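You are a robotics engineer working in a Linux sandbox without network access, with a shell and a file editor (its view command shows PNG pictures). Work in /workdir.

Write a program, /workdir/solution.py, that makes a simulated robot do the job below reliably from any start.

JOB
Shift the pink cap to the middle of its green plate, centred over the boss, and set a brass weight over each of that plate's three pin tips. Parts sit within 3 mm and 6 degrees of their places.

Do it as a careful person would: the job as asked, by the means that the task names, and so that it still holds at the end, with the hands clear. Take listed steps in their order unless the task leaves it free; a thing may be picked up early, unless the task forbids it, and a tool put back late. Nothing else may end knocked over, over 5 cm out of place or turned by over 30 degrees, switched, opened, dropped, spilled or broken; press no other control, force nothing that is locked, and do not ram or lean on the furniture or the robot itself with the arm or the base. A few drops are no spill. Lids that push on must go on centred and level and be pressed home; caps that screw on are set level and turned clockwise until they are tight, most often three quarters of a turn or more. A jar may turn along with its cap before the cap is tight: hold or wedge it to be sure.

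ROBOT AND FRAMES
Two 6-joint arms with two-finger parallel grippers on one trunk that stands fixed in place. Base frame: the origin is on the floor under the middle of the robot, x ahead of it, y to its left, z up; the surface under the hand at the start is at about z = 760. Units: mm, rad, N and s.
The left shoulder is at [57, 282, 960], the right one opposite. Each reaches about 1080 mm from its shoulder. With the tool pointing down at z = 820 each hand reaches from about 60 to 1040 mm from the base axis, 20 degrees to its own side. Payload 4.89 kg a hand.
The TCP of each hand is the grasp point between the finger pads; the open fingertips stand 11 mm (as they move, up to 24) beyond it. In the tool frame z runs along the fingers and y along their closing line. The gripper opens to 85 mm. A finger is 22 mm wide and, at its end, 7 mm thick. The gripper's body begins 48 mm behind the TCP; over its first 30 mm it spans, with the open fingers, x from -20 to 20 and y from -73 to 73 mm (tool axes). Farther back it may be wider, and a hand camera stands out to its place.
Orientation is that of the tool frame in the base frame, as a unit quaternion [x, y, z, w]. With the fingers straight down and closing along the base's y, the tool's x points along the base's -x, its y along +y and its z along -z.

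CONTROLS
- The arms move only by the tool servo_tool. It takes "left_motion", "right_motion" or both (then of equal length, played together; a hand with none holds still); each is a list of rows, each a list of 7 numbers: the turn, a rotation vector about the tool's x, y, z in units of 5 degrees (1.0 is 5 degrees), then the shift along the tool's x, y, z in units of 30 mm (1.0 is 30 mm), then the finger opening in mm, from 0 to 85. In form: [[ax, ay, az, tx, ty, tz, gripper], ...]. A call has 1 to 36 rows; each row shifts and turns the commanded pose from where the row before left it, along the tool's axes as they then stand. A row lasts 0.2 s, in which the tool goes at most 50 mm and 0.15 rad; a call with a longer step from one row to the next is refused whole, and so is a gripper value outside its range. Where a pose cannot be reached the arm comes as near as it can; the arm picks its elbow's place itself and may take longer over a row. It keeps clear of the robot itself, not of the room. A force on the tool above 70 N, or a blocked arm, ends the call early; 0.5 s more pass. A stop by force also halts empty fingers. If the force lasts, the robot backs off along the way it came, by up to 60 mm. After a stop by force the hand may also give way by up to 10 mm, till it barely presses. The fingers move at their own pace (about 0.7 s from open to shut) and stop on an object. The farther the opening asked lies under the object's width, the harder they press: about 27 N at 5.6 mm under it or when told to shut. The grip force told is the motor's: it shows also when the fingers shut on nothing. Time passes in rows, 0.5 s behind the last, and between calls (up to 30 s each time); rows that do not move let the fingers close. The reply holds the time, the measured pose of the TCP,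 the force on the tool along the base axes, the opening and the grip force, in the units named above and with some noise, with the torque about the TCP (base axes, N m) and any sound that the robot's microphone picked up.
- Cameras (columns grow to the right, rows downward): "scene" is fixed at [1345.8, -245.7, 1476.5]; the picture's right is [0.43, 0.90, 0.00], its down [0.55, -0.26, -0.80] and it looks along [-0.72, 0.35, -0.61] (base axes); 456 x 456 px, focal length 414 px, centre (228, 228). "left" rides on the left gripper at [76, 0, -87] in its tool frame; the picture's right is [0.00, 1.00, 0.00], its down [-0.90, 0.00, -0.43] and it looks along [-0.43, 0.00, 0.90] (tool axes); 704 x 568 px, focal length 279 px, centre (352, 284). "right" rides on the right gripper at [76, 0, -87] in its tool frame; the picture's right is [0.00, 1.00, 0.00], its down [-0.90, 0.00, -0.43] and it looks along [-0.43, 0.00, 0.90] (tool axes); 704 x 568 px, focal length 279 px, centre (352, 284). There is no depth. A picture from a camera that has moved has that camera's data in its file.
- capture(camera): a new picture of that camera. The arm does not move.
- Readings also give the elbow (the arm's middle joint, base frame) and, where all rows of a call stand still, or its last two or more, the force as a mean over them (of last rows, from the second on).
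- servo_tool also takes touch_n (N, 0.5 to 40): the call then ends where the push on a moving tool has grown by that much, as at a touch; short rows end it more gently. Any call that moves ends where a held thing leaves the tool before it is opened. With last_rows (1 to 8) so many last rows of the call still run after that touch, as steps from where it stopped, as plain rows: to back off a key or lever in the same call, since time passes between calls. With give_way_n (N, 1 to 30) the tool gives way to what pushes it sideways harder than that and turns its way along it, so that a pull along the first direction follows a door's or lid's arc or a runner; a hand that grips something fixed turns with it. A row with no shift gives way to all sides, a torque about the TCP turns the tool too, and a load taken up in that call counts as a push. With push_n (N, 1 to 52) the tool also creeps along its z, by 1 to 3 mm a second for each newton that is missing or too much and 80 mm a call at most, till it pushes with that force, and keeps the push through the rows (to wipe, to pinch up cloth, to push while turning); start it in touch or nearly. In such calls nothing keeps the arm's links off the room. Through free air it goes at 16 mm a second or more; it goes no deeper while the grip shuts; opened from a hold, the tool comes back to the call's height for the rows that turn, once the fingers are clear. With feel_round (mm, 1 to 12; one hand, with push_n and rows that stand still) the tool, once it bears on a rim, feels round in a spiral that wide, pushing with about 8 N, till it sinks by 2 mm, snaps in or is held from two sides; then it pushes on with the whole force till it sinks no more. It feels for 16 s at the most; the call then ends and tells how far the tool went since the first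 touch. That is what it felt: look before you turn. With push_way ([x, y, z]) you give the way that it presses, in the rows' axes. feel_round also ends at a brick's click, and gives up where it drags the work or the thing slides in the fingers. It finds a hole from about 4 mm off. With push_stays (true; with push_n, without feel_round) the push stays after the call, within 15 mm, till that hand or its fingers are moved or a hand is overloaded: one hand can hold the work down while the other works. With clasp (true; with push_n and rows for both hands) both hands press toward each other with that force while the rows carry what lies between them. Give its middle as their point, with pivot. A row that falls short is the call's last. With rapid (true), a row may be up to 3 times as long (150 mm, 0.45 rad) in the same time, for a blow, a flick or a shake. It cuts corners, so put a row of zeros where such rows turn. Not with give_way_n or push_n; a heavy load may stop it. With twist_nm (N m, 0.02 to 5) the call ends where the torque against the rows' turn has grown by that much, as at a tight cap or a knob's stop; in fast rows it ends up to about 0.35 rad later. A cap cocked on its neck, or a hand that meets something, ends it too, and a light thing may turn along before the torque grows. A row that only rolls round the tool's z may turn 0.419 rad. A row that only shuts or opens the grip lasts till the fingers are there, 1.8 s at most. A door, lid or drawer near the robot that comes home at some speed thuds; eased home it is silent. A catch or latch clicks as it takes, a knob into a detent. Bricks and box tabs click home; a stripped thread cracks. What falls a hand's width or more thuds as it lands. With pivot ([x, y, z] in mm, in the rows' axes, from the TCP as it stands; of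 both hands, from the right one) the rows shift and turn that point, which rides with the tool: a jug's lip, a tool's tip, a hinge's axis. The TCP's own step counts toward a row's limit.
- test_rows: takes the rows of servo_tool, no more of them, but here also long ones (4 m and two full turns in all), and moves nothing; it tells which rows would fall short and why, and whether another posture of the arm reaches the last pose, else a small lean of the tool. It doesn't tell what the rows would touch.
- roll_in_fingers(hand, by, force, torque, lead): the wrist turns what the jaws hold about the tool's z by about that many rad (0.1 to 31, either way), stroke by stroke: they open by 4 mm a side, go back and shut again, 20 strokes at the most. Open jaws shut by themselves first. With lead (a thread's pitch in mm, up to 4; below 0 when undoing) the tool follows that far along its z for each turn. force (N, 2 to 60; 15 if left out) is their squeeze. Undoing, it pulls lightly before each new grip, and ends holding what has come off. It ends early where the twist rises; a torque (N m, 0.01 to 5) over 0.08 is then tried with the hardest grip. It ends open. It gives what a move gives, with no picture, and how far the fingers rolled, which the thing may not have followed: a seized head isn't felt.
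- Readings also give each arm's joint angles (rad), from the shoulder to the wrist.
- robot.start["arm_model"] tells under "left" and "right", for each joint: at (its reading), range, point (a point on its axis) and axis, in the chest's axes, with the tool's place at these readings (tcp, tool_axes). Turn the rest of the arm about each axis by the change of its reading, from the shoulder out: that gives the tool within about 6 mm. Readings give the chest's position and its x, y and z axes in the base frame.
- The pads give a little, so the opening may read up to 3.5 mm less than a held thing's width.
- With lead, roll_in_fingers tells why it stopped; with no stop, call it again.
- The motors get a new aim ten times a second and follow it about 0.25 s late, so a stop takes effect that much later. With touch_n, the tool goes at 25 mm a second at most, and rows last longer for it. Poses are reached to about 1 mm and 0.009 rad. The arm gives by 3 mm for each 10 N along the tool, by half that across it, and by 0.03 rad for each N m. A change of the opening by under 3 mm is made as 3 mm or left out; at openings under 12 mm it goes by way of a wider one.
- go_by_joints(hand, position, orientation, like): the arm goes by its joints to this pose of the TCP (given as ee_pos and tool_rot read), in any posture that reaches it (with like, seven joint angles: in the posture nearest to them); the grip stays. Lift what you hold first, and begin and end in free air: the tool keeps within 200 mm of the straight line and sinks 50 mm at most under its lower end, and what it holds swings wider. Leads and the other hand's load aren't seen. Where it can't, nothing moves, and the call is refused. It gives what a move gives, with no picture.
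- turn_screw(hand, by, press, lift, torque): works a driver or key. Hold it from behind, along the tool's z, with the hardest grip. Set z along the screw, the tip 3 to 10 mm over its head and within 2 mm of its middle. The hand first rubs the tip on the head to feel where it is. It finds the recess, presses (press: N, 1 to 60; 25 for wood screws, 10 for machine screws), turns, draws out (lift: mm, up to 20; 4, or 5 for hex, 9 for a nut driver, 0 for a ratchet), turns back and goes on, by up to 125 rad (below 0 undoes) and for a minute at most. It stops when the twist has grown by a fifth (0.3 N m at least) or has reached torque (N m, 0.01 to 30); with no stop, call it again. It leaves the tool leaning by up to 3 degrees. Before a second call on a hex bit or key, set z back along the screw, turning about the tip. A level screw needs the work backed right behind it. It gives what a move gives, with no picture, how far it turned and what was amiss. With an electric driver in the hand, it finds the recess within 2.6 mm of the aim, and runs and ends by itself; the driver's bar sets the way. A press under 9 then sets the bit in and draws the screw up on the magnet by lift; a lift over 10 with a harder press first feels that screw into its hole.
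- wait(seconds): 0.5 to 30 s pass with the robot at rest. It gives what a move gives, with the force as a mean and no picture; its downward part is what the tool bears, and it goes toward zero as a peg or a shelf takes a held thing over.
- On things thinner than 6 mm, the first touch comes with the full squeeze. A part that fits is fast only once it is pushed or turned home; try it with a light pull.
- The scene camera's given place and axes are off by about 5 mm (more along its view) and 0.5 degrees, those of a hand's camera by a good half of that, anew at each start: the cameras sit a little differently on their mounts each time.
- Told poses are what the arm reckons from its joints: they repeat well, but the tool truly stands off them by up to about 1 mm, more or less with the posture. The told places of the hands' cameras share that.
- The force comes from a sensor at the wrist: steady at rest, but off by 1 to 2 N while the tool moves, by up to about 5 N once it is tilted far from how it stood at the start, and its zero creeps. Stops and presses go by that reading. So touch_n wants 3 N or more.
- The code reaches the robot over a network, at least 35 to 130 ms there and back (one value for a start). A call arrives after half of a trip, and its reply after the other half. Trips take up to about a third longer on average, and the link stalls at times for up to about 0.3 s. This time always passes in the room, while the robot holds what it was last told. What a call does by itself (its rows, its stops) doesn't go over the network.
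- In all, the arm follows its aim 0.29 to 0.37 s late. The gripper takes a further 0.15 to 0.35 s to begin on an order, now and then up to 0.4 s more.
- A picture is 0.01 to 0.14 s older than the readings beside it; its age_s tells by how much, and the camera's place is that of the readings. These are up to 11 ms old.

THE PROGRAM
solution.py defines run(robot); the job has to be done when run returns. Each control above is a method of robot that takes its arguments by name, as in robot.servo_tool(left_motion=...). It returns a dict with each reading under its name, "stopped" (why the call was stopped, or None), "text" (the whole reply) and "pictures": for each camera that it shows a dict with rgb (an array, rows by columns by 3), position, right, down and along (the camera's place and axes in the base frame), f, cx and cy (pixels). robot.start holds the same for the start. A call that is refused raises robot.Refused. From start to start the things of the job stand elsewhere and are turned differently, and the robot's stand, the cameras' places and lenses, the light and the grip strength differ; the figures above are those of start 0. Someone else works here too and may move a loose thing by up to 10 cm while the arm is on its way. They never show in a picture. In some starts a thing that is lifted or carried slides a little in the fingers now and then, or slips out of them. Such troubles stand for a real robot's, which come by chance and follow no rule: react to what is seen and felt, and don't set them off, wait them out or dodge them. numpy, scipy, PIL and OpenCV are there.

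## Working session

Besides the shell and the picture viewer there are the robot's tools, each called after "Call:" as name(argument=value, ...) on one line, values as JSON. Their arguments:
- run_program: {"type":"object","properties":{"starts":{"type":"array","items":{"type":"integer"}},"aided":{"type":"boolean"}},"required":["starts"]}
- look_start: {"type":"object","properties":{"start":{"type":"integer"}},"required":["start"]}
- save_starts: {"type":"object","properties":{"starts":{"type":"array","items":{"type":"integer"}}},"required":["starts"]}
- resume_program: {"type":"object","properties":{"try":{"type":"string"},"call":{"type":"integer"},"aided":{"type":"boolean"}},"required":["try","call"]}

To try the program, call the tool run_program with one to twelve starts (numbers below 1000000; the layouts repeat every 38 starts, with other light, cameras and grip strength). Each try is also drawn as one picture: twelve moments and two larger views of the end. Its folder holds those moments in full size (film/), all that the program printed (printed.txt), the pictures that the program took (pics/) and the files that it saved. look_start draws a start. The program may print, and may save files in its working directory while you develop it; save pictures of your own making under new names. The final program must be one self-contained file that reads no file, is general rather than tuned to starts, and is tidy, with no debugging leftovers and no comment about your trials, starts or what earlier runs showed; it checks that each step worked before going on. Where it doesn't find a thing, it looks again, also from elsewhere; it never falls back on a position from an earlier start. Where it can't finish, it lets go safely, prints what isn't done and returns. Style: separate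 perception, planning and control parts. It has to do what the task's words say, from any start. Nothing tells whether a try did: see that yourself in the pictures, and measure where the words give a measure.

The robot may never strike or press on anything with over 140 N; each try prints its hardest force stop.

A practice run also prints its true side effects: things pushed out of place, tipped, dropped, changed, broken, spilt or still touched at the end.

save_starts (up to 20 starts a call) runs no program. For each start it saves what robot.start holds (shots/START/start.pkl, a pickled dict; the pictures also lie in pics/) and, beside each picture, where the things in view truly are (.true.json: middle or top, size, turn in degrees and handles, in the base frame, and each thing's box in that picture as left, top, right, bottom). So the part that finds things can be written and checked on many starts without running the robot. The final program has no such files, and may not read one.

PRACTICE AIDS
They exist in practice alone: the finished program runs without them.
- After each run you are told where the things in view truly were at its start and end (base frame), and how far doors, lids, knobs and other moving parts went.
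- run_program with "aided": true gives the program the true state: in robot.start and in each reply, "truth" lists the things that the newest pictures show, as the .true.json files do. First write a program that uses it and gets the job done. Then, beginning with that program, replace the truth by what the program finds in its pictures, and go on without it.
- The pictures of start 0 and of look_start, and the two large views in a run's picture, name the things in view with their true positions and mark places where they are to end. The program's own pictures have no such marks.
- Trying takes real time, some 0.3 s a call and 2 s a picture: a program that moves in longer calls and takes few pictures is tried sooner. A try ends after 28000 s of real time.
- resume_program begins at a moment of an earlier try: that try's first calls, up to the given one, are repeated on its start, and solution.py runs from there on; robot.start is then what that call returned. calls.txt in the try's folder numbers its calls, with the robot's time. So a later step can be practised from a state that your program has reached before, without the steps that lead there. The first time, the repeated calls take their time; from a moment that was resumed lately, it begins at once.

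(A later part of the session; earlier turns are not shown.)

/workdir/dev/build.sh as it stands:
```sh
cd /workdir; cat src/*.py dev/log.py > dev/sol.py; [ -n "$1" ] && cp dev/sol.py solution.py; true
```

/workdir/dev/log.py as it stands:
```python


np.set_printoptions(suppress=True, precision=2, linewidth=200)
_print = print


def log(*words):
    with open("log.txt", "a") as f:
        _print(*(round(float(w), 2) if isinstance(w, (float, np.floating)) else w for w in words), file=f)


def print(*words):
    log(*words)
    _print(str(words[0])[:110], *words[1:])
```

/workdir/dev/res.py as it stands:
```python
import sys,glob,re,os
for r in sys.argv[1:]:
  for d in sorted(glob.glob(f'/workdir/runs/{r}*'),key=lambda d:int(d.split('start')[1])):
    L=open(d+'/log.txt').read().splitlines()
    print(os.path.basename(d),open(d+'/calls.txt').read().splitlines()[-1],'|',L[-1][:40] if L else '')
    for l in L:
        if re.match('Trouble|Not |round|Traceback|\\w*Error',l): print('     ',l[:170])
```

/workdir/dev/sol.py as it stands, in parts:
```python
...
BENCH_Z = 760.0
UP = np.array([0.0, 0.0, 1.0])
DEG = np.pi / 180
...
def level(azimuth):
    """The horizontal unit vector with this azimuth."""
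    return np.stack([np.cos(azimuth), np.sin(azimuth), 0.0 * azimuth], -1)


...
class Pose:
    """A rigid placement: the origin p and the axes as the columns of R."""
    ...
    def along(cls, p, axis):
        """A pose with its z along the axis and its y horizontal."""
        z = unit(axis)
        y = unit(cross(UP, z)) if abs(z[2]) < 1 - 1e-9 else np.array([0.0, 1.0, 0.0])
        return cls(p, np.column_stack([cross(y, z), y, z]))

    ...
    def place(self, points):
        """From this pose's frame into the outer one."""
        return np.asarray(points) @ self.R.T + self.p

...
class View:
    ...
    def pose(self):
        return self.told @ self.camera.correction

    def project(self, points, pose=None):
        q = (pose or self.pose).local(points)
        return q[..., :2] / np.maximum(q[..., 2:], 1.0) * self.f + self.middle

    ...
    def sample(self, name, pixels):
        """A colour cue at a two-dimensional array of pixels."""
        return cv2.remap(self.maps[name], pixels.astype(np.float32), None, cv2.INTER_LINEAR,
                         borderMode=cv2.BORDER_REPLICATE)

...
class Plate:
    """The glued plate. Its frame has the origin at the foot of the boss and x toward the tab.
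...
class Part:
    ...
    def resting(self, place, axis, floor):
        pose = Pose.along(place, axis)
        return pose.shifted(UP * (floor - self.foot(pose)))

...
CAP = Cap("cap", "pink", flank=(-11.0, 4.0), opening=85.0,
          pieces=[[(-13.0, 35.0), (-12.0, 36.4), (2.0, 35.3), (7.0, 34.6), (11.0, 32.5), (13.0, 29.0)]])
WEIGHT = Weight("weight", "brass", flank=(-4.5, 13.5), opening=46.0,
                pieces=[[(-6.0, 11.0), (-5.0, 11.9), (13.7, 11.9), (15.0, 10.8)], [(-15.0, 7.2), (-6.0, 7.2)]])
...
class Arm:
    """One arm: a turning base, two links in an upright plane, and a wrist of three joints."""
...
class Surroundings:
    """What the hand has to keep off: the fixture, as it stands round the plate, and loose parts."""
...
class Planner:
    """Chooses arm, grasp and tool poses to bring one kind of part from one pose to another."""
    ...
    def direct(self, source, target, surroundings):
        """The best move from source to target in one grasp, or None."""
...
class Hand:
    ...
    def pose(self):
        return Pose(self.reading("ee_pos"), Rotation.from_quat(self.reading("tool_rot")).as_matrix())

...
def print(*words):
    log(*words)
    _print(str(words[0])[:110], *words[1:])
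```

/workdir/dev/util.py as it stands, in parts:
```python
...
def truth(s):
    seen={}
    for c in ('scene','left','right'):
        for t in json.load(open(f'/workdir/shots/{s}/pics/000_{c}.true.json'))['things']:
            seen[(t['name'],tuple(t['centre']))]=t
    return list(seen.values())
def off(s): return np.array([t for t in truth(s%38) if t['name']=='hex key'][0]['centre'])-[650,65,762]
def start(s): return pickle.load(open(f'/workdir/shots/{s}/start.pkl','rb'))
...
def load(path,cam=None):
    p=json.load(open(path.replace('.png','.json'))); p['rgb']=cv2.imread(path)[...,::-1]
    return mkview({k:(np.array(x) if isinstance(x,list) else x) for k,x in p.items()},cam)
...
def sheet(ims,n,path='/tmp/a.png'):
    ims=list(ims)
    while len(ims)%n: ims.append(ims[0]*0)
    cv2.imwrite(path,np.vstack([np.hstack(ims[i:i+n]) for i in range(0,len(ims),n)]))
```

```bash
cd /workdir; cut -c1-230 runs/016_start167/log.txt | head -70; cd dev; cat held.py; python - <<'E'
from util import *
for s in range(38):
    T=truth(s); o=off(s)
    cap=[t for t in T if t['name']=='pink cap'][0]
    print(s,o[:2],'cap',np.array(cap['centre'])-o,cap['tilt'],[tuple(np.round(np.array(t['centre'])-o).astype(int).tolist()) for t in T if t['name']=='brass weight'])
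E
```

```text
calibrated left 4 [982.82 124.15 801.65] 803 [ 2.89 -1.06 -1.  ]
inspect cap [757.82 114.23 780.  ] [758.46 114.83 780.  ] [757.35 115.78 773.11] [-0.25 -0.03 -0.97] 0.97
move left 1.6 [543.12  52.31 796.4 ] [0. 1. 0.] pick [754.95 115.5  783.48] [ 0.42  0.05 -0.9 ] [-0.9  -0.1  -0.43] put [ 0.    0.77 -0.64] [0.   0.64 0.77]
pick cap [-0.89  0.5   0.67] held [ 3.23  1.42 10.08] planned [ 1.5  -0.59 10.76] 71.9 19.9
slid [-1.26  0.14  0.54] 1.74
put cap True [ 0.14 -0.28  2.49] slack 164.13
inspect cap [543.12  52.31 796.4 ] [535.61 100.59 784.  ] [534.96 101.89 773.03] [-0. -0. -1.] 0.79
calibrated right 2 [981.81 122.96 800.64] 562 [ 1.23  0.35 -1.43]
Trouble: stopped in row 6 (right hand): the arm was blocked (forearm on something outside); the commanded pose is now the measured one.
inspect cap [543.12  52.31 796.4 ] [534.1  100.55 780.  ] [534.25 100.76 772.5 ] [ 0.02 -0.05 -1.  ] 0.91
Trouble: stopped in row 6 (right hand): the arm was blocked (forearm on something outside); the commanded pose is now the measured one.
inspect cap [543.12  52.31 796.4 ] [535.18 102.36 780.  ] [534.59 100.88 772.44] [ 0.02 -0.06 -1.  ] 0.93
Trouble: stopped in row 7 (right hand): the arm was blocked (forearm on something outside); the commanded pose is now the measured one.
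inspect cap [543.12  52.31 796.4 ] [533.89 100.2  780.  ] [534.14 100.68 772.48] [ 0.02 -0.06 -1.  ] 0.91
Trouble: stopped in row 7 (right hand): the arm was blocked (forearm on something outside); the commanded pose is now the measured one.
inspect cap [543.12  52.31 796.4 ] [533.97 100.75 780.  ] [534.25 100.78 772.86] [ 0.02 -0.06 -1.  ] 0.91
Trouble: stopped in row 6 (right hand): the arm was blocked (forearm on something outside); the commanded pose is now the measured one.
inspect cap [543.12  52.31 796.4 ] [534.3  100.64 780.  ] [534.52 100.46 772.65] [ 0. -0. -1.] 0.93
Trouble: stopped in row 6 (right hand): the arm was blocked (forearm on something outside); the commanded pose is now the measured one.
inspect cap [543.12  52.31 796.4 ] [534.07 100.44 780.  ] [534.38 100.51 772.62] [ 0.01 -0.05 -1.  ] 0.94
Trouble: stopped in row 6 (right hand): the arm was blocked (forearm on something outside); the commanded pose is now the measured one.
inspect cap [543.12  52.31 796.4 ] [535.   102.72 780.  ] [534.14 100.83 772.33] [ 0.02 -0.05 -1.  ] 0.9
Trouble: stopped in row 7 (right hand): the arm was blocked (forearm on something outside); the commanded pose is now the measured one.
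inspect cap [543.12  52.31 796.4 ] [534.92 102.28 780.  ] [534.24 100.79 772.48] [ 0.02 -0.06 -1.  ] 0.92
Trouble: stopped in row 6 (right hand): the arm was blocked (forearm on something outside); the commanded pose is now the measured one.
inspect cap [543.12  52.31 796.4 ] [534.15 100.68 780.  ] [534.32 100.42 772.6 ] [ 0. -0. -1.] 0.94
Trouble: stopped in row 6 (right hand): the arm was blocked (forearm on something outside); the commanded pose is now the measured one.
inspect cap [543.12  52.31 796.4 ] [533.95 101.08 780.  ] [534.37 100.91 772.77] [ 0.01 -0.06 -1.  ] 0.92
Trouble: stopped in row 6 (right hand): the arm was blocked (forearm on something outside); the commanded pose is now the measured one.
inspect cap [543.12  52.31 796.4 ] [535.12 102.73 780.  ] [534.38 101.07 772.51] [ 0.02 -0.05 -1.  ] 0.93
Trouble: stopped in row 6 (right hand): the arm was blocked (forearm on something outside); the commanded pose is now the measured one.
inspect cap [543.12  52.31 796.4 ] [534.95 102.23 780.  ] [534.42 100.93 772.58] [ 0.01 -0.06 -1.  ] 0.93
Trouble: stopped in row 7 (right hand): the arm was blocked (forearm on something outside); the commanded pose is now the measured one.
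inspect cap [543.12  52.31 796.4 ] [533.95 100.68 780.  ] [534.21 100.72 772.62] [ 0.01 -0.06 -1.  ] 0.92
Trouble: stopped in row 6 (right hand): the arm was blocked (forearm on something outside); the commanded pose is now the measured one.
inspect cap [543.12  52.31 796.4 ] [534.04 100.47 780.  ] [534.41 100.34 772.67] [ 0. -0. -1.] 0.92
Trouble: stopped in row 6 (right hand): the arm was blocked (forearm on something outside); the commanded pose is now the measured one.
inspect cap [543.12  52.31 796.4 ] [534.05 100.81 780.  ] [534.52 100.39 772.66] [ 0. -0. -1.] 0.9
Trouble: stopped in row 6 (right hand): the arm was blocked (forearm on something outside); the commanded pose is now the measured one.
inspect cap [543.12  52.31 796.4 ] [533.93 100.86 780.  ] [534.4  100.59 772.69] [ 0. -0. -1.] 0.94
Trouble: stopped in row 6 (right hand): the arm was blocked (forearm on something outside); the commanded pose is now the measured one.
inspect cap [543.12  52.31 796.4 ] [533.95 100.59 780.  ] [534.3  100.4  772.74] [ 0. -0. -1.] 0.91
Trouble: stopped in row 6 (right hand): the arm was blocked (forearm on something outside); the commanded pose is now the measured one.
inspect cap [543.12  52.31 796.4 ] [534.22 100.52 780.  ] [534.37 100.89 772.59] [ 0.02 -0.06 -1.  ] 0.92
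Trouble: stopped in row 6 (right hand): the arm was blocked (forearm on something outside); the commanded pose is now the measured one.
inspect cap [543.12  52.31 796.4 ] [534.21 100.75 780.  ] [534.34 100.35 772.6 ] [ 0. -0. -1.] 0.96
Trouble: stopped in row 6 (right hand): the arm was blocked (forearm on something outside); the commanded pose is now the measured one.
inspect cap [543.12  52.31 796.4 ] [533.97 100.85 780.  ] [534.33 100.27 772.66] [ 0. -0. -1.] 0.94
Trouble: stopped in row 6 (right hand): the arm was blocked (forearm on something outside); the commanded pose is now the measured one.
inspect cap [543.12  52.31 796.4 ] [534.97 102.3  780.  ] [534.32 100.83 772.5 ] [ 0.02 -0.05 -1.  ] 0.92
Trouble: stopped in row 6 (right hand): the arm was blocked (forearm on something outside); the commanded pose is now the measured one.
inspect cap [543.12  52.31 796.4 ] [533.84 100.76 780.  ] [534.42 100.6  773.02] [ 0.01 -0.06 -1.  ] 0.93
Trouble: stopped in row 6 (right hand): the arm was blocked (forearm on something outside); the commanded pose is now the measured one.
inspect cap [543.12  52.31 796.4 ] [534.01 100.68 780.  ] [534.19 100.91 772.78] [ 0.03 -0.06 -1.  ] 0.9
Trouble: stopped in row 6 (right hand): the arm was blocked (forearm on something outside); the commanded pose is now the measured one.
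inspect cap [543.12  52.31 796.4 ] [534.25 100.66 780.  ] [534.38 100.66 772.53] [ 0.01 -0.05 -1.  ] 0.97
Trouble: stopped in row 6 (right hand): the arm was blocked (forearm on something outside); the commanded pose is now the measured one.
inspect cap [543.12  52.31 796.4 ] [534.88 102.02 780.  ] [534.38 100.71 772.54] [ 0.01 -0.05 -1.  ] 0.95
Trouble: stopped in row 6 (right hand): the arm was blocked (forearm on something outside); the commanded pose is now the measured one.
inspect cap [543.12  52.31 796.4 ] [534.71 102.27 780.  ] [534.22 100.86 772.22] [ 0.02 -0.06 -1.  ] 0.93
Trouble: stopped in row 6 (right hand): the arm was blocked; the commanded pose is now the measured one.
inspect cap [543.12  52.31 796.4 ] [535.16 102.31 780.  ] [534.39 100.74 772.45] [ 0.02 -0.05 -1.  ] 0.93
Trouble: stopped in row 6 (right hand): the arm was blocked (forearm on something outside); the commanded pose is now the measured one.
inspect cap [543.12  52.31 796.4 ] [534.04 100.86 780.  ] [534.14 100.75 772.76] [ 0.02 -0.06 -1.  ] 0.92
Trouble: stopped in row 6 (right hand): the arm was blocked (forearm on something outside); the commanded pose is now the measured one.
inspect cap [543.12  52.31 796.4 ] [535.2  102.39 780.  ] [534.31 100.71 772.49] [ 0.02 -0.05 -1.  ] 0.93
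Trouble: stopped in row 7 (right hand): the arm was blocked (forearm on something outside); the commanded pose is now the measured one.
inspect cap [543.12  52.31 796.4 ] [534.3  100.76 780.  ] [534.53 100.75 772.57] [ 0.02 -0.05 -1.  ] 0.91
Trouble: stopped in row 6 (right hand): the arm was blocked (forearm on something outside); the commanded pose is now the measured one.
inspect cap [543.12  52.31 796.4 ] [534.14 100.8  780.  ] [534.45 100.8  772.64] [ 0.02 -0.06 -1.  ] 0.91
from util import *
import sys
def recs(r):
    """[(n, name, readings merged with truth, png path)]"""
    R=pickle.load(open(f'/workdir/runs/{r}/rec.pkl','rb')); pngs=sorted(p for p in glob.glob(f'/workdir/runs/{r}/pics/*.png') if not os.path.basename(p).startswith('000'))
    pngs.sort(key=lambda p:int(os.path.basename(p).split('_')[0])); out=[]; last={}
    for i,(name,d,p) in enumerate(R,1):
        last={**last,**d}; out.append((i,name,last,pngs.pop(0) if name=='capture' else None))
    return out
def tool(d,side='left'): return Pose(d[side+'_ee_pos'],Rotation.from_quat(d[side+'_tool_rot']).as_matrix())
if __name__=='__main__':
  for r in sys.argv[1:]:
    print(r)
    for i,name,d,png in recs(r):
        if d['stopped'] and 'touch' not in d['stopped']: print('  ',i,d['stopped'][:90],d['left_opening'])
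        if name!='capture' or d['left_finger_force']<5: continue
        T=tool(d); ts=[t for t in d['truth'] if t['name'] in('pink cap','brass weight')]
        if not ts: print('  ',i,'none'); continue
        t=min(ts,key=lambda t:norm(T.p-t['centre']))
        print('  ',os.path.basename(png)[:3],t['name'][:5],T.local(t['centre']).round(1),'t',t['tilt'],'z',round(T.p[2]),d['left_opening'],d['left_finger_force'],'p',round(np.degrees(np.arcsin(T.R[2,0]))))
0 [0. 0.] cap [881. 155. 817.] 1 [(495, -73, 775), (646, -151, 775), (559, 4, 775)]
1 [-100.   50.] cap [889. 174. 817.] 0 [(623, -144, 775), (597, -21, 775), (648, -77, 775)]
2 [  0. -50.] cap [872. 212. 817.] 1 [(632, -54, 775), (573, -162, 775), (653, -155, 775)]
3 [-50.  50.] cap [878. 178. 817.] 1 [(618, -130, 775), (616, -66, 775), (609, -177, 775)]
4 [  50. -100.] cap [871. 264. 817.] 2 [(640, -22, 775), (584, -24, 775), (534, 33, 775)]
5 [ -50. -100.] cap [871. 233. 817.] 2 [(620, -130, 775), (503, -163, 775), (577, -178, 775)]
6 [-100. -150.] cap [878. 198. 817.] 1 [(658, -38, 775), (605, -86, 775), (543, -94, 775)]
7 [-100. -100.] cap [952. 155. 816.] 2 [(587, -34, 775), (765, 43, 775), (548, -141, 775)]
8 [   0. -150.] cap [861. 199. 816.] 2 [(546, -111, 775), (630, -237, 775), (666, -134, 775)]
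9 [-100.  -50.] cap [883. 201. 817.] 3 [(649, -145, 775), (640, -58, 775), (530, -22, 775)]
10 [ 0. 50.] cap [756. 205. 772.] 166 [(546, 38, 775), (605, -115, 775), (669, -63, 775)]
11 [-100.  -50.] cap [973. 179. 816.] 1 [(627, -179, 775), (526, 17, 775), (653, -82, 775)]
12 [-100.  -50.] cap [897. 172. 817.] 3 [(639, -155, 775), (495, 21, 775), (476, -87, 775)]
13 [   0. -100.] cap [789.  63. 771.] 172 [(646, -60, 775), (568, -136, 775), (634, -166, 775)]
14 [-50. -50.] cap [851. 121. 796.] 49 [(497, -188, 775), (448, 6, 775), (500, 5, 775)]
15 [   0. -100.] cap [756. 216. 773.] 165 [(534, -79, 775), (649, -55, 775), (597, -96, 775)]
16 [ 0. 50.] cap [861. 177. 816.] 2 [(641, -87, 775), (626, -147, 775), (586, -46, 775)]
17 [-100.    0.] cap [915. 153. 817.] 0 [(524, 18, 775), (570, -95, 775), (628, -95, 775)]
18 [-50.   0.] cap [868. 216. 817.] 1 [(563, -142, 775), (609, -174, 775), (566, 2, 775)]
19 [-100. -100.] cap [923.  55. 772.] 170 [(727, 40, 775), (615, -142, 775), (507, -108, 775)]
20 [-50.  50.] cap [894. 191. 816.] 2 [(667, -175, 775), (514, -90, 775), (725, 39, 775)]
21 [-100. -100.] cap [934. 162. 816.] 2 [(560, -4, 775), (580, -248, 775), (668, -84, 775)]
22 [ -50. -100.] cap [892. 187. 816.] 2 [(566, -196, 775), (646, -150, 775), (661, -75, 775)]
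23 [-100.   50.] cap [1005.  237.  815.] 0 [(633, -145, 775), (597, -96, 775), (636, -28, 775)]
24 [50.  0.] cap [860. 254. 816.] 2 [(625, -45, 775), (564, -154, 775), (552, -21, 775)]
25 [-100.    0.] cap [858. 213. 816.] 2 [(582, -155, 775), (530, -81, 775), (653, -87, 775)]
26 [-100. -150.] cap [779. 206. 773.] 180 [(565, -5, 775), (652, -37, 775), (654, -188, 775)]
27 [-100. -150.] cap [879. 194. 817.] 1 [(664, -160, 775), (652, -83, 775), (513, 30, 775)]
28 [-100.   50.] cap [980. 136. 817.] 1 [(671, -24, 775), (599, -140, 775), (619, -22, 775)]
29 [-50.  50.] cap [891. 210. 816.] 2 [(533, -137, 775), (574, -27, 775), (748, 37, 775)]
30 [-100. -150.] cap [886. 141. 817.] 1 [(524, -1, 775), (672, -109, 775), (825, 36, 775)]
31 [-100.   50.] cap [917. 145. 817.] 1 [(660, -153, 775), (589, -145, 775), (582, -60, 775)]
32 [-100.   50.] cap [922. 124. 816.] 1 [(520, 36, 775), (590, -84, 775), (634, -171, 775)]
33 [-100.  -50.] cap [757. 199. 772.] 170 [(655, -148, 775), (499, -73, 775), (553, 17, 775)]
34 [ 0. 50.] cap [757. 188. 772.] 170 [(555, -2, 775), (671, -202, 775), (614, -166, 775)]
35 [-50. -50.] cap [979. 210. 815.] 0 [(652, -100, 775), (591, -49, 775), (511, -103, 775)]
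36 [-100.    0.] cap [897.  42. 773.] 180 [(599, -102, 775), (521, -58, 775), (503, 23, 775)]
37 [-100.  -50.] cap [913.  45. 773.] 180 [(657, -49, 775), (630, -142, 775), (570, -64, 775)]
```

View /workdir/start0/pics/000_scene.png

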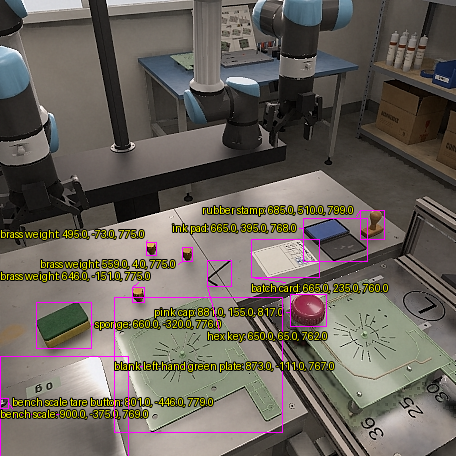

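```bash
cd /workdir; ls runs/016_start167/pics | head -30; cat dev/pics.py; python dev/pics.py 016_start167:$(ls runs/016_start167/pics | grep -v '^000' | grep png | head -1 | cut -d_ -f1)
```

```text
000_left.json
000_left.png
000_right.json
000_right.png
000_scene.json
000_scene.png
004_left.json
004_left.png
006_left.json
006_left.png
009_left.json
009_left.png
011_left.json
011_left.png
014_left.json
014_left.png
017_left.json
017_left.png
019_left.json
019_left.png
022_left.json
022_left.png
025_left.json
025_left.png
029_left.json
029_left.png
033_left.json
033_left.png
042_left.json
042_left.png
import sys,glob,cv2,numpy as np
# pics.py [crop] run:id ...
crop=sys.argv[1]=='crop'; ims=[]
for a in sys.argv[1+crop:]:
    r,ids=a.split(':')
    for n in ids.split(','):
        im=cv2.imread(glob.glob(f'/workdir/runs/{r}/pics/{int(n):03d}_*.png')[0])
        if crop: im=cv2.resize(im[250:450,252:452],(400,400),interpolation=cv2.INTER_CUBIC)
        else:
            b=np.zeros((568,704,3),'u1'); b[:im.shape[0],:im.shape[1]]=im; im=b
        cv2.putText(im,a.split('_')[1].split(':')[0]+' '+n,(5,20),0,.6,(0,255,255),2); ims.append(im)
n=4 if crop else 2
while len(ims)%n: ims.append(ims[0]*0)
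cv2.imwrite('/tmp/a.png',np.vstack([np.hstack(ims[i:i+n]) for i in range(0,len(ims),n)]))
```

```bash
cd /workdir; python dev/pics.py 016_start167:4,17,19,22
```

```text
(no output)
```

View /tmp/a.png

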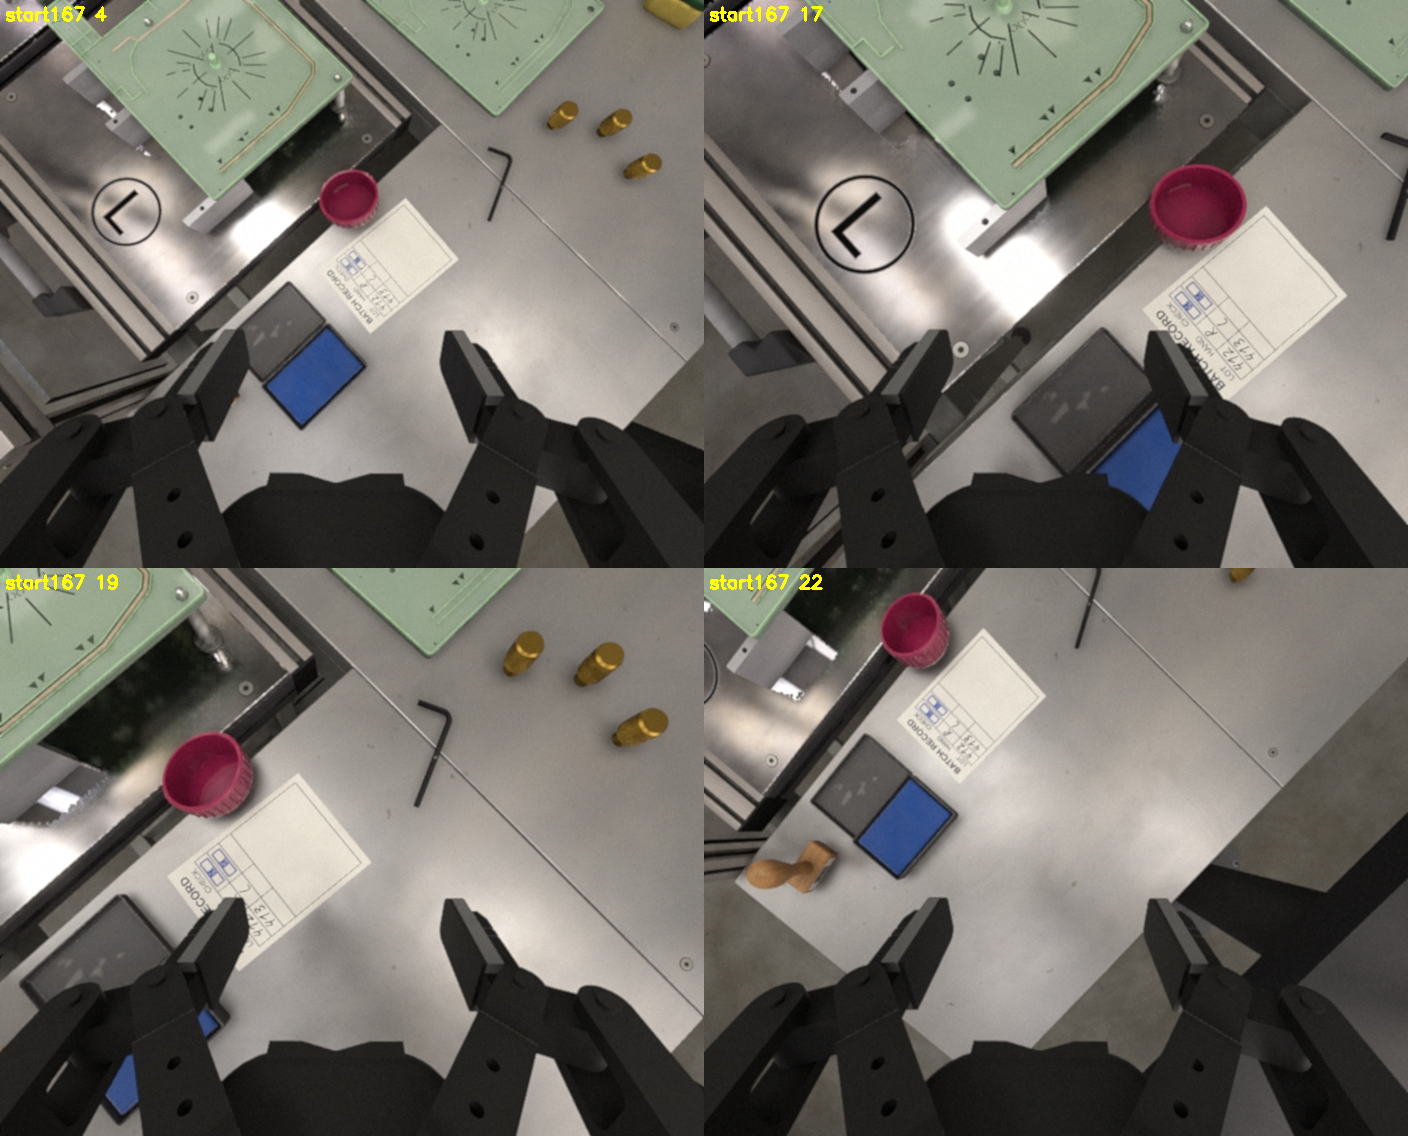

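```bash
cd /workdir; sh dev/build.sh; cd dev; cat > t22.py <<'E'
from util import *
import sys
Planner.MOST_LEAN=80*DEG
p=Planner(CAP,[])
def d(T): return (round(np.degrees(np.arctan2(T.R[1,0],T.R[0,0]))),round(np.degrees(np.arcsin(T.R[2,0]))),round(np.degrees(np.arccos(-T.R[2,2]))))
for s in map(int,sys.argv[1:]):
    st=start(s); arms=[Arm(st,h) for h in ('left',)]; pl=Plate(Pose(np.array([981.5,224.5,802])+off(s))); p.arms=arms
    ws=[np.array(t['centre']) for t in truth(s) if t['name']=='brass weight']; cap=[t for t in truth(s) if t['name']=='pink cap'][0]
    S=Surroundings(pl,[(WEIGHT,w) for w in ws]); spot=pl.pose.place([-440,0,-42])
    for name,src in (('own',Pose.along(cap['centre'],-UP)),('spot',CAP.resting(spot,-UP,BENCH_Z))):
      for tilt in (40,45,50,55,60):
        out=[]; t=time.time()
        for az in range(0,360,30):
            m=p.direct(src,CAP.resting(spot,UP*np.cos(tilt*DEG)+level(az*DEG)*np.sin(tilt*DEG),BENCH_Z),S)
            if m: out.append((az,round(m.cost,1),d(m.pick),d(m.put)))
        print(s,name,tilt,round(time.time()-t,1),out)
E
python t22.py 15 26 36 10 2>&1 | sed 's/np.float64//g' | cut -c1-420
```

```text
15 own 40 3.6 []
15 own 45 5.0 []
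15 own 50 6.7 []
15 own 55 8.9 []
15 own 60 10.0 [(0, (5.5), (-68, 65, 65), (177, -55, 55)), (30, (5.1), (-68, 65, 65), (-150, -55, 55)), (60, (4.7), (-80, -50, 50), (60, 70, 70)), (90, (4.6), (-80, -50, 50), (90, 70, 70)), (120, (4.6), (-80, -50, 50), (120, 70, 70)), (150, (4.6), (-80, -50, 50), (150, 70, 70)), (180, (4.6), (-80, -50, 50), (180, 70, 70)), (210, (4.5), (-80, -50, 50), (-150, 70, 70)), (240, (4.5), (-80, -50, 50), (-120, 70, 70)), (27
15 spot 40 3.3 []
15 spot 45 4.6 []
15 spot 50 6.7 []
15 spot 55 9.3 []
15 spot 60 11.1 [(0, (5.6), (-80, 65, 65), (177, -55, 55)), (30, (5.1), (-80, 65, 65), (-150, -55, 55)), (60, (4.7), (-76, -50, 50), (60, 70, 70)), (90, (4.6), (-76, -50, 50), (90, 70, 70)), (120, (4.6), (-76, -50, 50), (120, 70, 70)), (150, (4.5), (-76, -50, 50), (150, 70, 70)), (180, (4.5), (-76, -50, 50), (180, 70, 70)), (210, (4.5), (-76, -50, 50), (-150, 70, 70)), (240, (4.5), (-76, -50, 50), (-120, 70, 70)), (2
26 own 40 3.2 []
26 own 45 4.4 []
26 own 50 6.1 []
26 own 55 7.9 []
26 own 60 9.3 [(30, (5.8), (-76, 65, 65), (-156, -55, 56)), (60, (4.7), (-100, -50, 50), (60, 70, 70)), (90, (4.6), (-100, -50, 50), (90, 70, 70)), (120, (4.6), (-100, -50, 50), (120, 70, 70)), (150, (4.6), (-100, -50, 50), (150, 70, 70)), (180, (4.6), (-100, -50, 50), (180, 70, 70)), (210, (4.6), (-100, -50, 50), (-150, 70, 70)), (240, (4.5), (-100, -50, 50), (-120, 70, 70)), (270, (5.6), (-100, -50, 50), (-69, 68, 
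26 spot 40 2.9 []
26 spot 45 3.8 []
26 spot 50 5.1 []
26 spot 55 6.7 []
26 spot 60 8.0 [(30, (5.9), (-100, 65, 65), (-156, -55, 56)), (60, (4.6), (-84, -50, 50), (60, 70, 70)), (90, (4.6), (-84, -50, 50), (90, 70, 70)), (120, (4.6), (-84, -50, 50), (120, 70, 70)), (150, (4.5), (-84, -50, 50), (150, 70, 70)), (180, (4.5), (-84, -50, 50), (180, 70, 70)), (210, (4.5), (-84, -50, 50), (-150, 70, 70)), (240, (4.5), (-84, -50, 50), (-120, 70, 70)), (270, (5.5), (-84, -50, 50), (-69, 68, 71))]
36 own 40 3.0 []
36 own 45 4.3 []
36 own 50 5.2 []
36 own 55 6.6 []
36 own 60 7.6 [(60, (4.8), (-104, -50, 50), (60, 70, 70)), (90, (4.7), (-104, -50, 50), (90, 70, 70)), (120, (4.7), (-104, -50, 50), (120, 70, 70)), (150, (4.6), (-104, -50, 50), (150, 70, 70)), (180, (4.6), (-104, -50, 50), (180, 70, 70)), (210, (4.6), (-104, -50, 50), (-150, 70, 70)), (240, (4.6), (-104, -50, 50), (-120, 70, 70)), (270, (5.3), (-104, -50, 50), (-75, 69, 70))]
36 spot 40 2.7 []
36 spot 45 3.6 []
36 spot 50 5.0 []
36 spot 55 6.2 []
36 spot 60 7.2 [(60, (4.7), (-68, -50, 50), (60, 70, 70)), (90, (4.6), (-68, -50, 50), (90, 70, 70)), (120, (4.6), (-68, -50, 50), (120, 70, 70)), (150, (4.6), (-68, -50, 50), (150, 70, 70)), (180, (4.5), (-68, -50, 50), (180, 70, 70)), (210, (4.5), (-68, -50, 50), (-150, 70, 70)), (240, (4.5), (-68, -50, 50), (-120, 70, 70)), (270, (5.2), (-68, -50, 50), (-75, 69, 70))]
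10 own 40 3.3 []
10 own 45 4.8 []
10 own 50 6.7 []
10 own 55 8.7 []
10 own 60 10.4 [(30, (6.3), (-56, 65, 65), (-159, -54, 56)), (60, (4.8), (-76, -50, 50), (60, 70, 70)), (90, (4.7), (-76, -50, 50), (90, 70, 70)), (120, (4.6), (-76, -50, 50), (120, 70, 70)), (150, (4.6), (-76, -50, 50), (150, 70, 70)), (180, (4.6), (-76, -50, 50), (180, 70, 70)), (210, (4.6), (-76, -50, 50), (-150, 70, 70)), (240, (4.5), (-76, -50, 50), (-120, 70, 70)), (270, (4.5), (-76, -50, 50), (-90, 70, 70)), (
10 spot 40 3.2 []
10 spot 45 4.5 []
10 spot 50 5.9 []
10 spot 55 8.0 []
10 spot 60 9.3 [(30, (6.5), (-76, 65, 65), (-159, -54, 56)), (60, (4.8), (-60, -50, 50), (60, 70, 70)), (90, (4.6), (-60, -50, 50), (90, 70, 70)), (120, (4.6), (-60, -50, 50), (120, 70, 70)), (150, (4.6), (-60, -50, 50), (150, 70, 70)), (180, (4.5), (-60, -50, 50), (180, 70, 70)), (210, (4.5), (-60, -50, 50), (-150, 70, 70)), (240, (4.5), (-60, -50, 50), (-120, 70, 70)), (270, (4.4), (-60, -50, 50), (-90, 70, 70)), (
```

```bash
cd /workdir; python - <<'E'
import cv2,numpy as np
ims=[cv2.imread(f'shots/{s}/pics/000_{c}.png') for s,c in ((1,'right'),(6,'right'),(1,'left'),(8,'left'))]
cv2.imwrite('/tmp/a.png',np.vstack([np.hstack(ims[:2]),np.hstack(ims[2:])]))
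E
cd dev; python - <<'E'
from util import *
st=start(0)
for h in ('left','right'):
    a=Arm(st,h); print(h,a.base,a.span,a.hand,a.link,a.offset)
print(sorted({(t['name'],tuple(np.round(np.array(t['centre'])-off(s)).tolist())) for s in range(38) for t in truth(s) if t['name'] not in('pink cap','brass weight')})[::3][:40])
E
```

```text
left [ 60.2 420.1 959.9] 816.9461510073029 242.10023000000012 100.02588666157376 -133.96793835077585
right [  60.2 -419.9  959.9] 817.013509211611 242.01 99.97583153113908 133.9896272149869
[('batch card', (665.0, 235.0, 760.0)), ('blank left-hand green plate', (873.0, -111.0, 767.0)), ('glued left-hand green plate', (1017.0, 226.0, 805.0)), ('rubber stamp', (685.0, 510.0, 799.0)), ('short fixture drawer', (991.0, 355.0, 750.0))]
```

View /tmp/a.png

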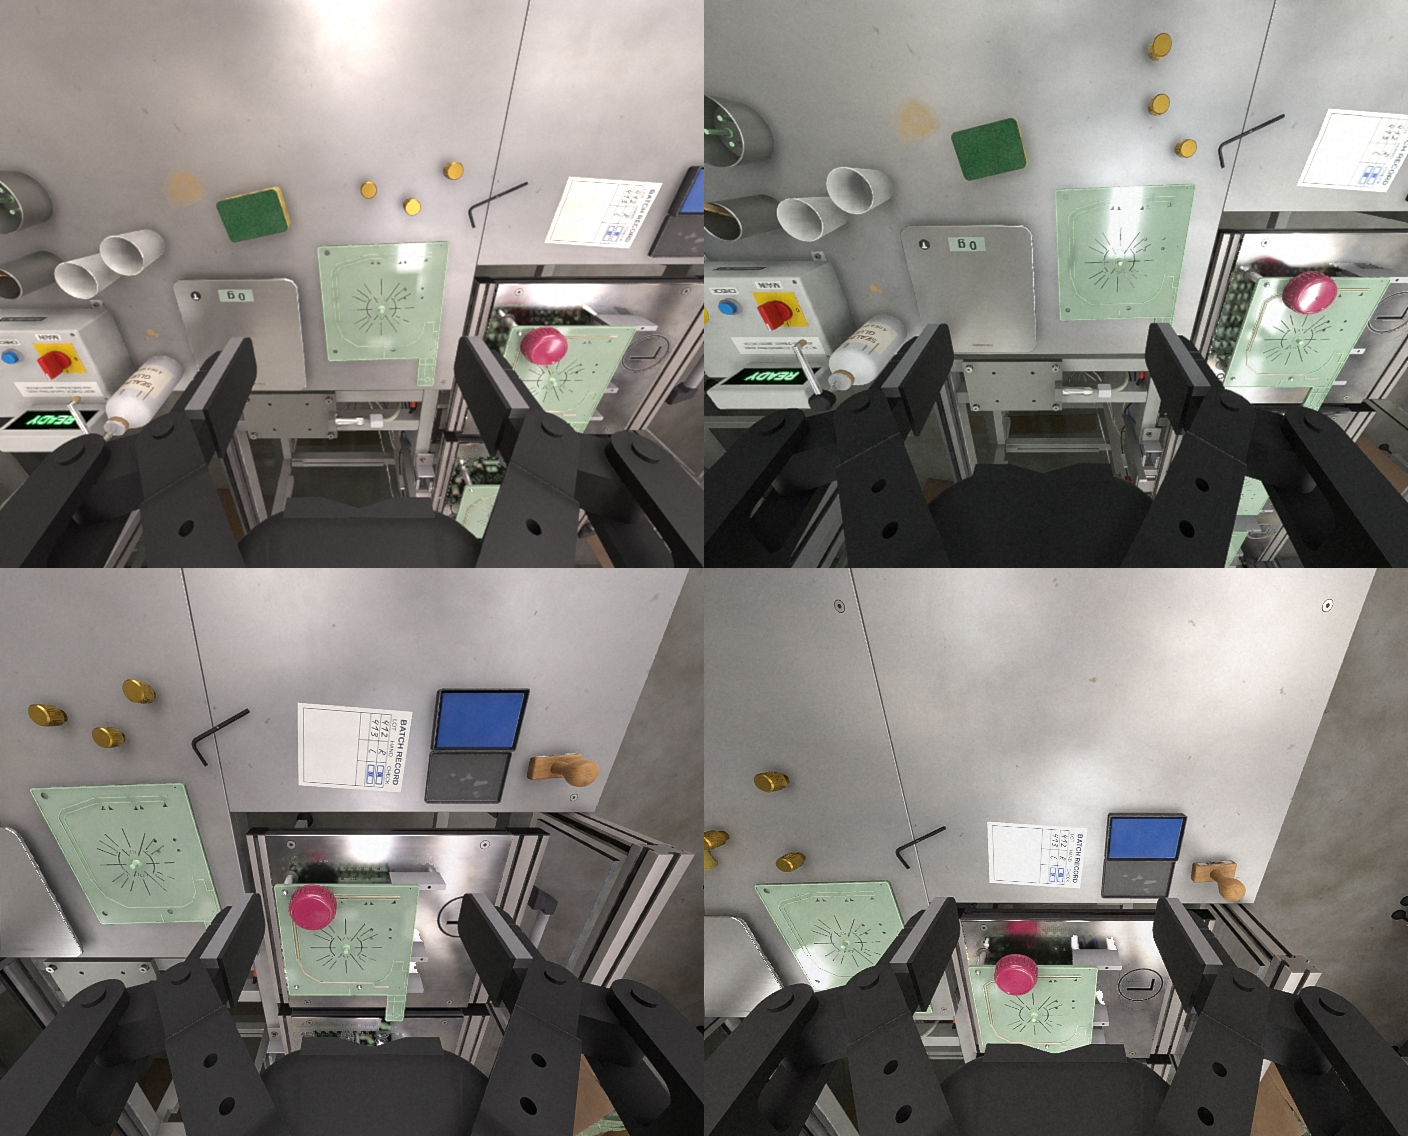

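```bash
cd /workdir; for s in 169 170; do grep -n -B7 -A4 Trouble runs/016_start$s/log.txt | cut -c1-210; echo; done; cd dev; python res.py 016 | grep -v "row [67]"
```

```text
4-pick cap [ 0.03 -0.15 -0.69] held [ 0.79 -0.84 10.85] planned [-0.12 -0.1   9.23] 72.4 24.1
5-slid [-0.37  0.49 -1.23] 3.01
6-put cap True [ 0.2  -0.61  0.08] slack 66.9
7-audit the cap over the boss [ 0.53 -0.37 -0.41] 0.93
8-calibrated right 3 [880.93 224.57 801.34] 798 [ 0.93 -0.62  3.31]
9-inspect weight [420.49  20.89 772.  ] [425.34  17.13 784.  ] [423.91  16.97 775.04] [0. 0. 1.] 0.85
10-move left 1.4 [977.97 131.06 817.58] [-0. -0.  1.] pick [422.02  20.27 795.83] [ 0.17 -0.3  -0.94] [ 0.47 -0.81  0.34] put [ 0.26 -0.22 -0.94] [ 0.72 -0.6   0.34]
11:Trouble: the weight is no longer where it was seen.
12-inspect weight [423.91  16.97 775.04] [501.93 -11.63 784.  ] [502.48 -12.79 775.2 ] [-0.  0.  1.] 0.94
13-move left 1.39 [977.97 131.06 817.58] [-0. -0.  1.] pick [500.57  -9.5  795.98] [ 0.17 -0.3  -0.94] [ 0.47 -0.81  0.34] put [ 0.26 -0.22 -0.94] [ 0.72 -0.6   0.34]
14-pick weight [-0.6   0.38  0.01] held [-3.22 -0.7  20.92] planned [-2.95 -0.33 21.05] 23.8 27.3
15-slid [ 0.27 -0.13 -4.81] 0.0

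1-calibrated left 4 [932.55 223.96 802.21] 748 [-2.25  0.9   3.12]
2-inspect cap [811.61 210.78 820.  ] [817.44 217.4  816.  ] [818.83 215.91 816.11] [-0.  0.  1.] 0.88
3-move left 3.73 [932.55 223.96 815.21] [-0.  0.  1.] pick [818.83 215.91 825.34] [ 0. -0. -1.] [ 0.81 -0.59  0.  ] put [ 0. -0. -1.] [ 0.81 -0.59  0.  ]
4-pick cap [0.13 0.33 0.35] held [-2.21 -0.7   9.03] planned [0.09 0.35 9.23] 71.5 24.7
5-slid [-0.26 -0.19 -0.26] 4.58
6-put cap True [ 1.23 -0.67  0.82] slack 3.67
7:Trouble: the left hand did not get where it was sent.
8:Trouble: the left hand did not get where it was sent.
9-audit the cap over the boss [ 1.51 -0.21 -0.38] 0.86
10-inspect weight [ 512.83 -144.15  796.  ] [ 513.13 -142.2   780.  ] [ 513.87 -142.33  775.35] [-0. -0.  1.] 1.02
11-move left 1.77 [1028.95  130.04  817.21] [-0.  0.  1.] pick [ 511.4  -136.24  795.23] [ 0.19 -0.46 -0.87] [ 0.32 -0.8   0.5 ] put [ 0.42 -0.27 -0.87] [ 0.73 -0.46  0.5 ]
12-pick weight [ 0.45  0.49 -0.02] held [-6.01 -0.63 19.6 ] planned [-4.    0.6  20.64] 23.9 29.5

016_start156 155 417.2 s servo_tool | Done: the cap and the three weights are 
      round False [ 1.53  2.93 -3.09]
      round True [-0.12 -3.41 -0.32]
      Trouble: the weight is no longer where it was seen.
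      round True [-1.13  2.59  0.87]
016_start157 102 208.8 s servo_tool | Done: the cap and the three weights are 
      Trouble: the weight is no longer where it was seen.
      round True [-1.38  1.02 -0.31]
016_start158 94 196.3 s servo_tool | Done: the cap and the three weights are 
      round True [ 1.98  1.84 -0.57]
016_start161 94 192.6 s servo_tool | Done: the cap and the three weights are 
      round True [-1.58  0.66  0.87]
016_start163 94 191.4 s servo_tool | Done: the cap and the three weights are 
      round True [-1.39  2.62 -0.86]
016_start164 133 265.5 s servo_tool | Done: the cap and the three weights are 
      round True [1.16 1.03 0.14]
      round True [-1.73  1.37 -0.12]
016_start167 433 1144.1 s servo_tool | Not done: the cap over the boss; a weigh
      Trouble: the left hand did not get where it was sent.
      Not done: the cap over the boss; a weight over the far corner pin; a weight over the pin of the far side; a weight over the near corner pin.
016_start168 108 227.3 s servo_tool | Done: the cap and the three weights are 
      Trouble: the weight is no longer where it was seen.
      round True [-1.74  1.42 -1.19]
016_start169 122 297.5 s servo_tool | Done: the cap and the three weights are 
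      Trouble: the weight is no longer where it was seen.
      round True [-1.4  -0.03  0.59]
016_start170 96 193.1 s servo_tool | Done: the cap and the three weights are 
      Trouble: the left hand did not get where it was sent.
      Trouble: the left hand did not get where it was sent.
      round True [-1.38  0.69  0.07]
```

```bash
cd /workdir; python - <<'E'
import pickle,glob,re,collections
c=collections.Counter()
for f in glob.glob('runs/*/rec.pkl'):
    for n,d,p in pickle.load(open(f,'rb')):
        if d.get('stopped'): c[re.sub(r'-?[\d.]+','#',d['stopped'])]+=1
for k,v in c.most_common(): print(v,k[:330])
E
```

```text
115 stopped in row # (left hand): the force on the tool changed by as much as was asked; the commanded pose now lies on the row's line, as far along as the tool got
43 stopped in row # (right hand): the arm was blocked (forearm on something outside); the commanded pose is now the measured one
20 stopped in row # (left hand): it sank and bears again, or is held from two sides; the commanded pose is now the measured one
14 stopped in row # (left hand): the held thing left the tool; the commanded pose is now the measured one
1 stopped in row # (right hand): the force on the tool changed by as much as was asked; the commanded pose now lies on the row's line, as far along as the tool got
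1 stopped in row # (right hand): the arm was blocked; the commanded pose is now the measured one
```

```bash
cd /workdir/dev; cat > t23.py <<'E'
from util import *
ims=[]
for path,s in (('/workdir/runs/016_start167/pics/022_left.png',15),('/workdir/shots/8/pics/000_left.png',8)):
    v=load(path); o=off(s)
    xs,ys=np.arange(250,850,1.),np.arange(-100,600,1.)
    g=np.stack(np.meshgrid(xs,ys,[760.],indexing='ij'),-1)[:,:,0]+o*[1,1,0]
    px=v.project(g); im=cv2.remap(v.rgb[...,::-1].copy(),px.astype('f4'),None,cv2.INTER_LINEAR)
    light=cv2.medianBlur(v.sample('light',px[::2,::2]),5); st=cv2.morphologyEx(light,cv2.MORPH_GRADIENT,np.ones((3,3)))>0.15
    im[cv2.resize(st.astype('u1'),None,fx=2,fy=2,interpolation=0)>0]=(0,0,255)
    for x in range(300,850,100): cv2.putText(im,str(x),(0,x-250),0,.4,(255,255,0)); im[x-250,::4]=0
    for y in range(0,600,100): cv2.putText(im,str(y),(y+100,10),0,.4,(255,255,0)); im[::4,y+100]=0
    ims.append(im)
sheet(ims,2)
E
python t23.py
```

```text
(no output)
```

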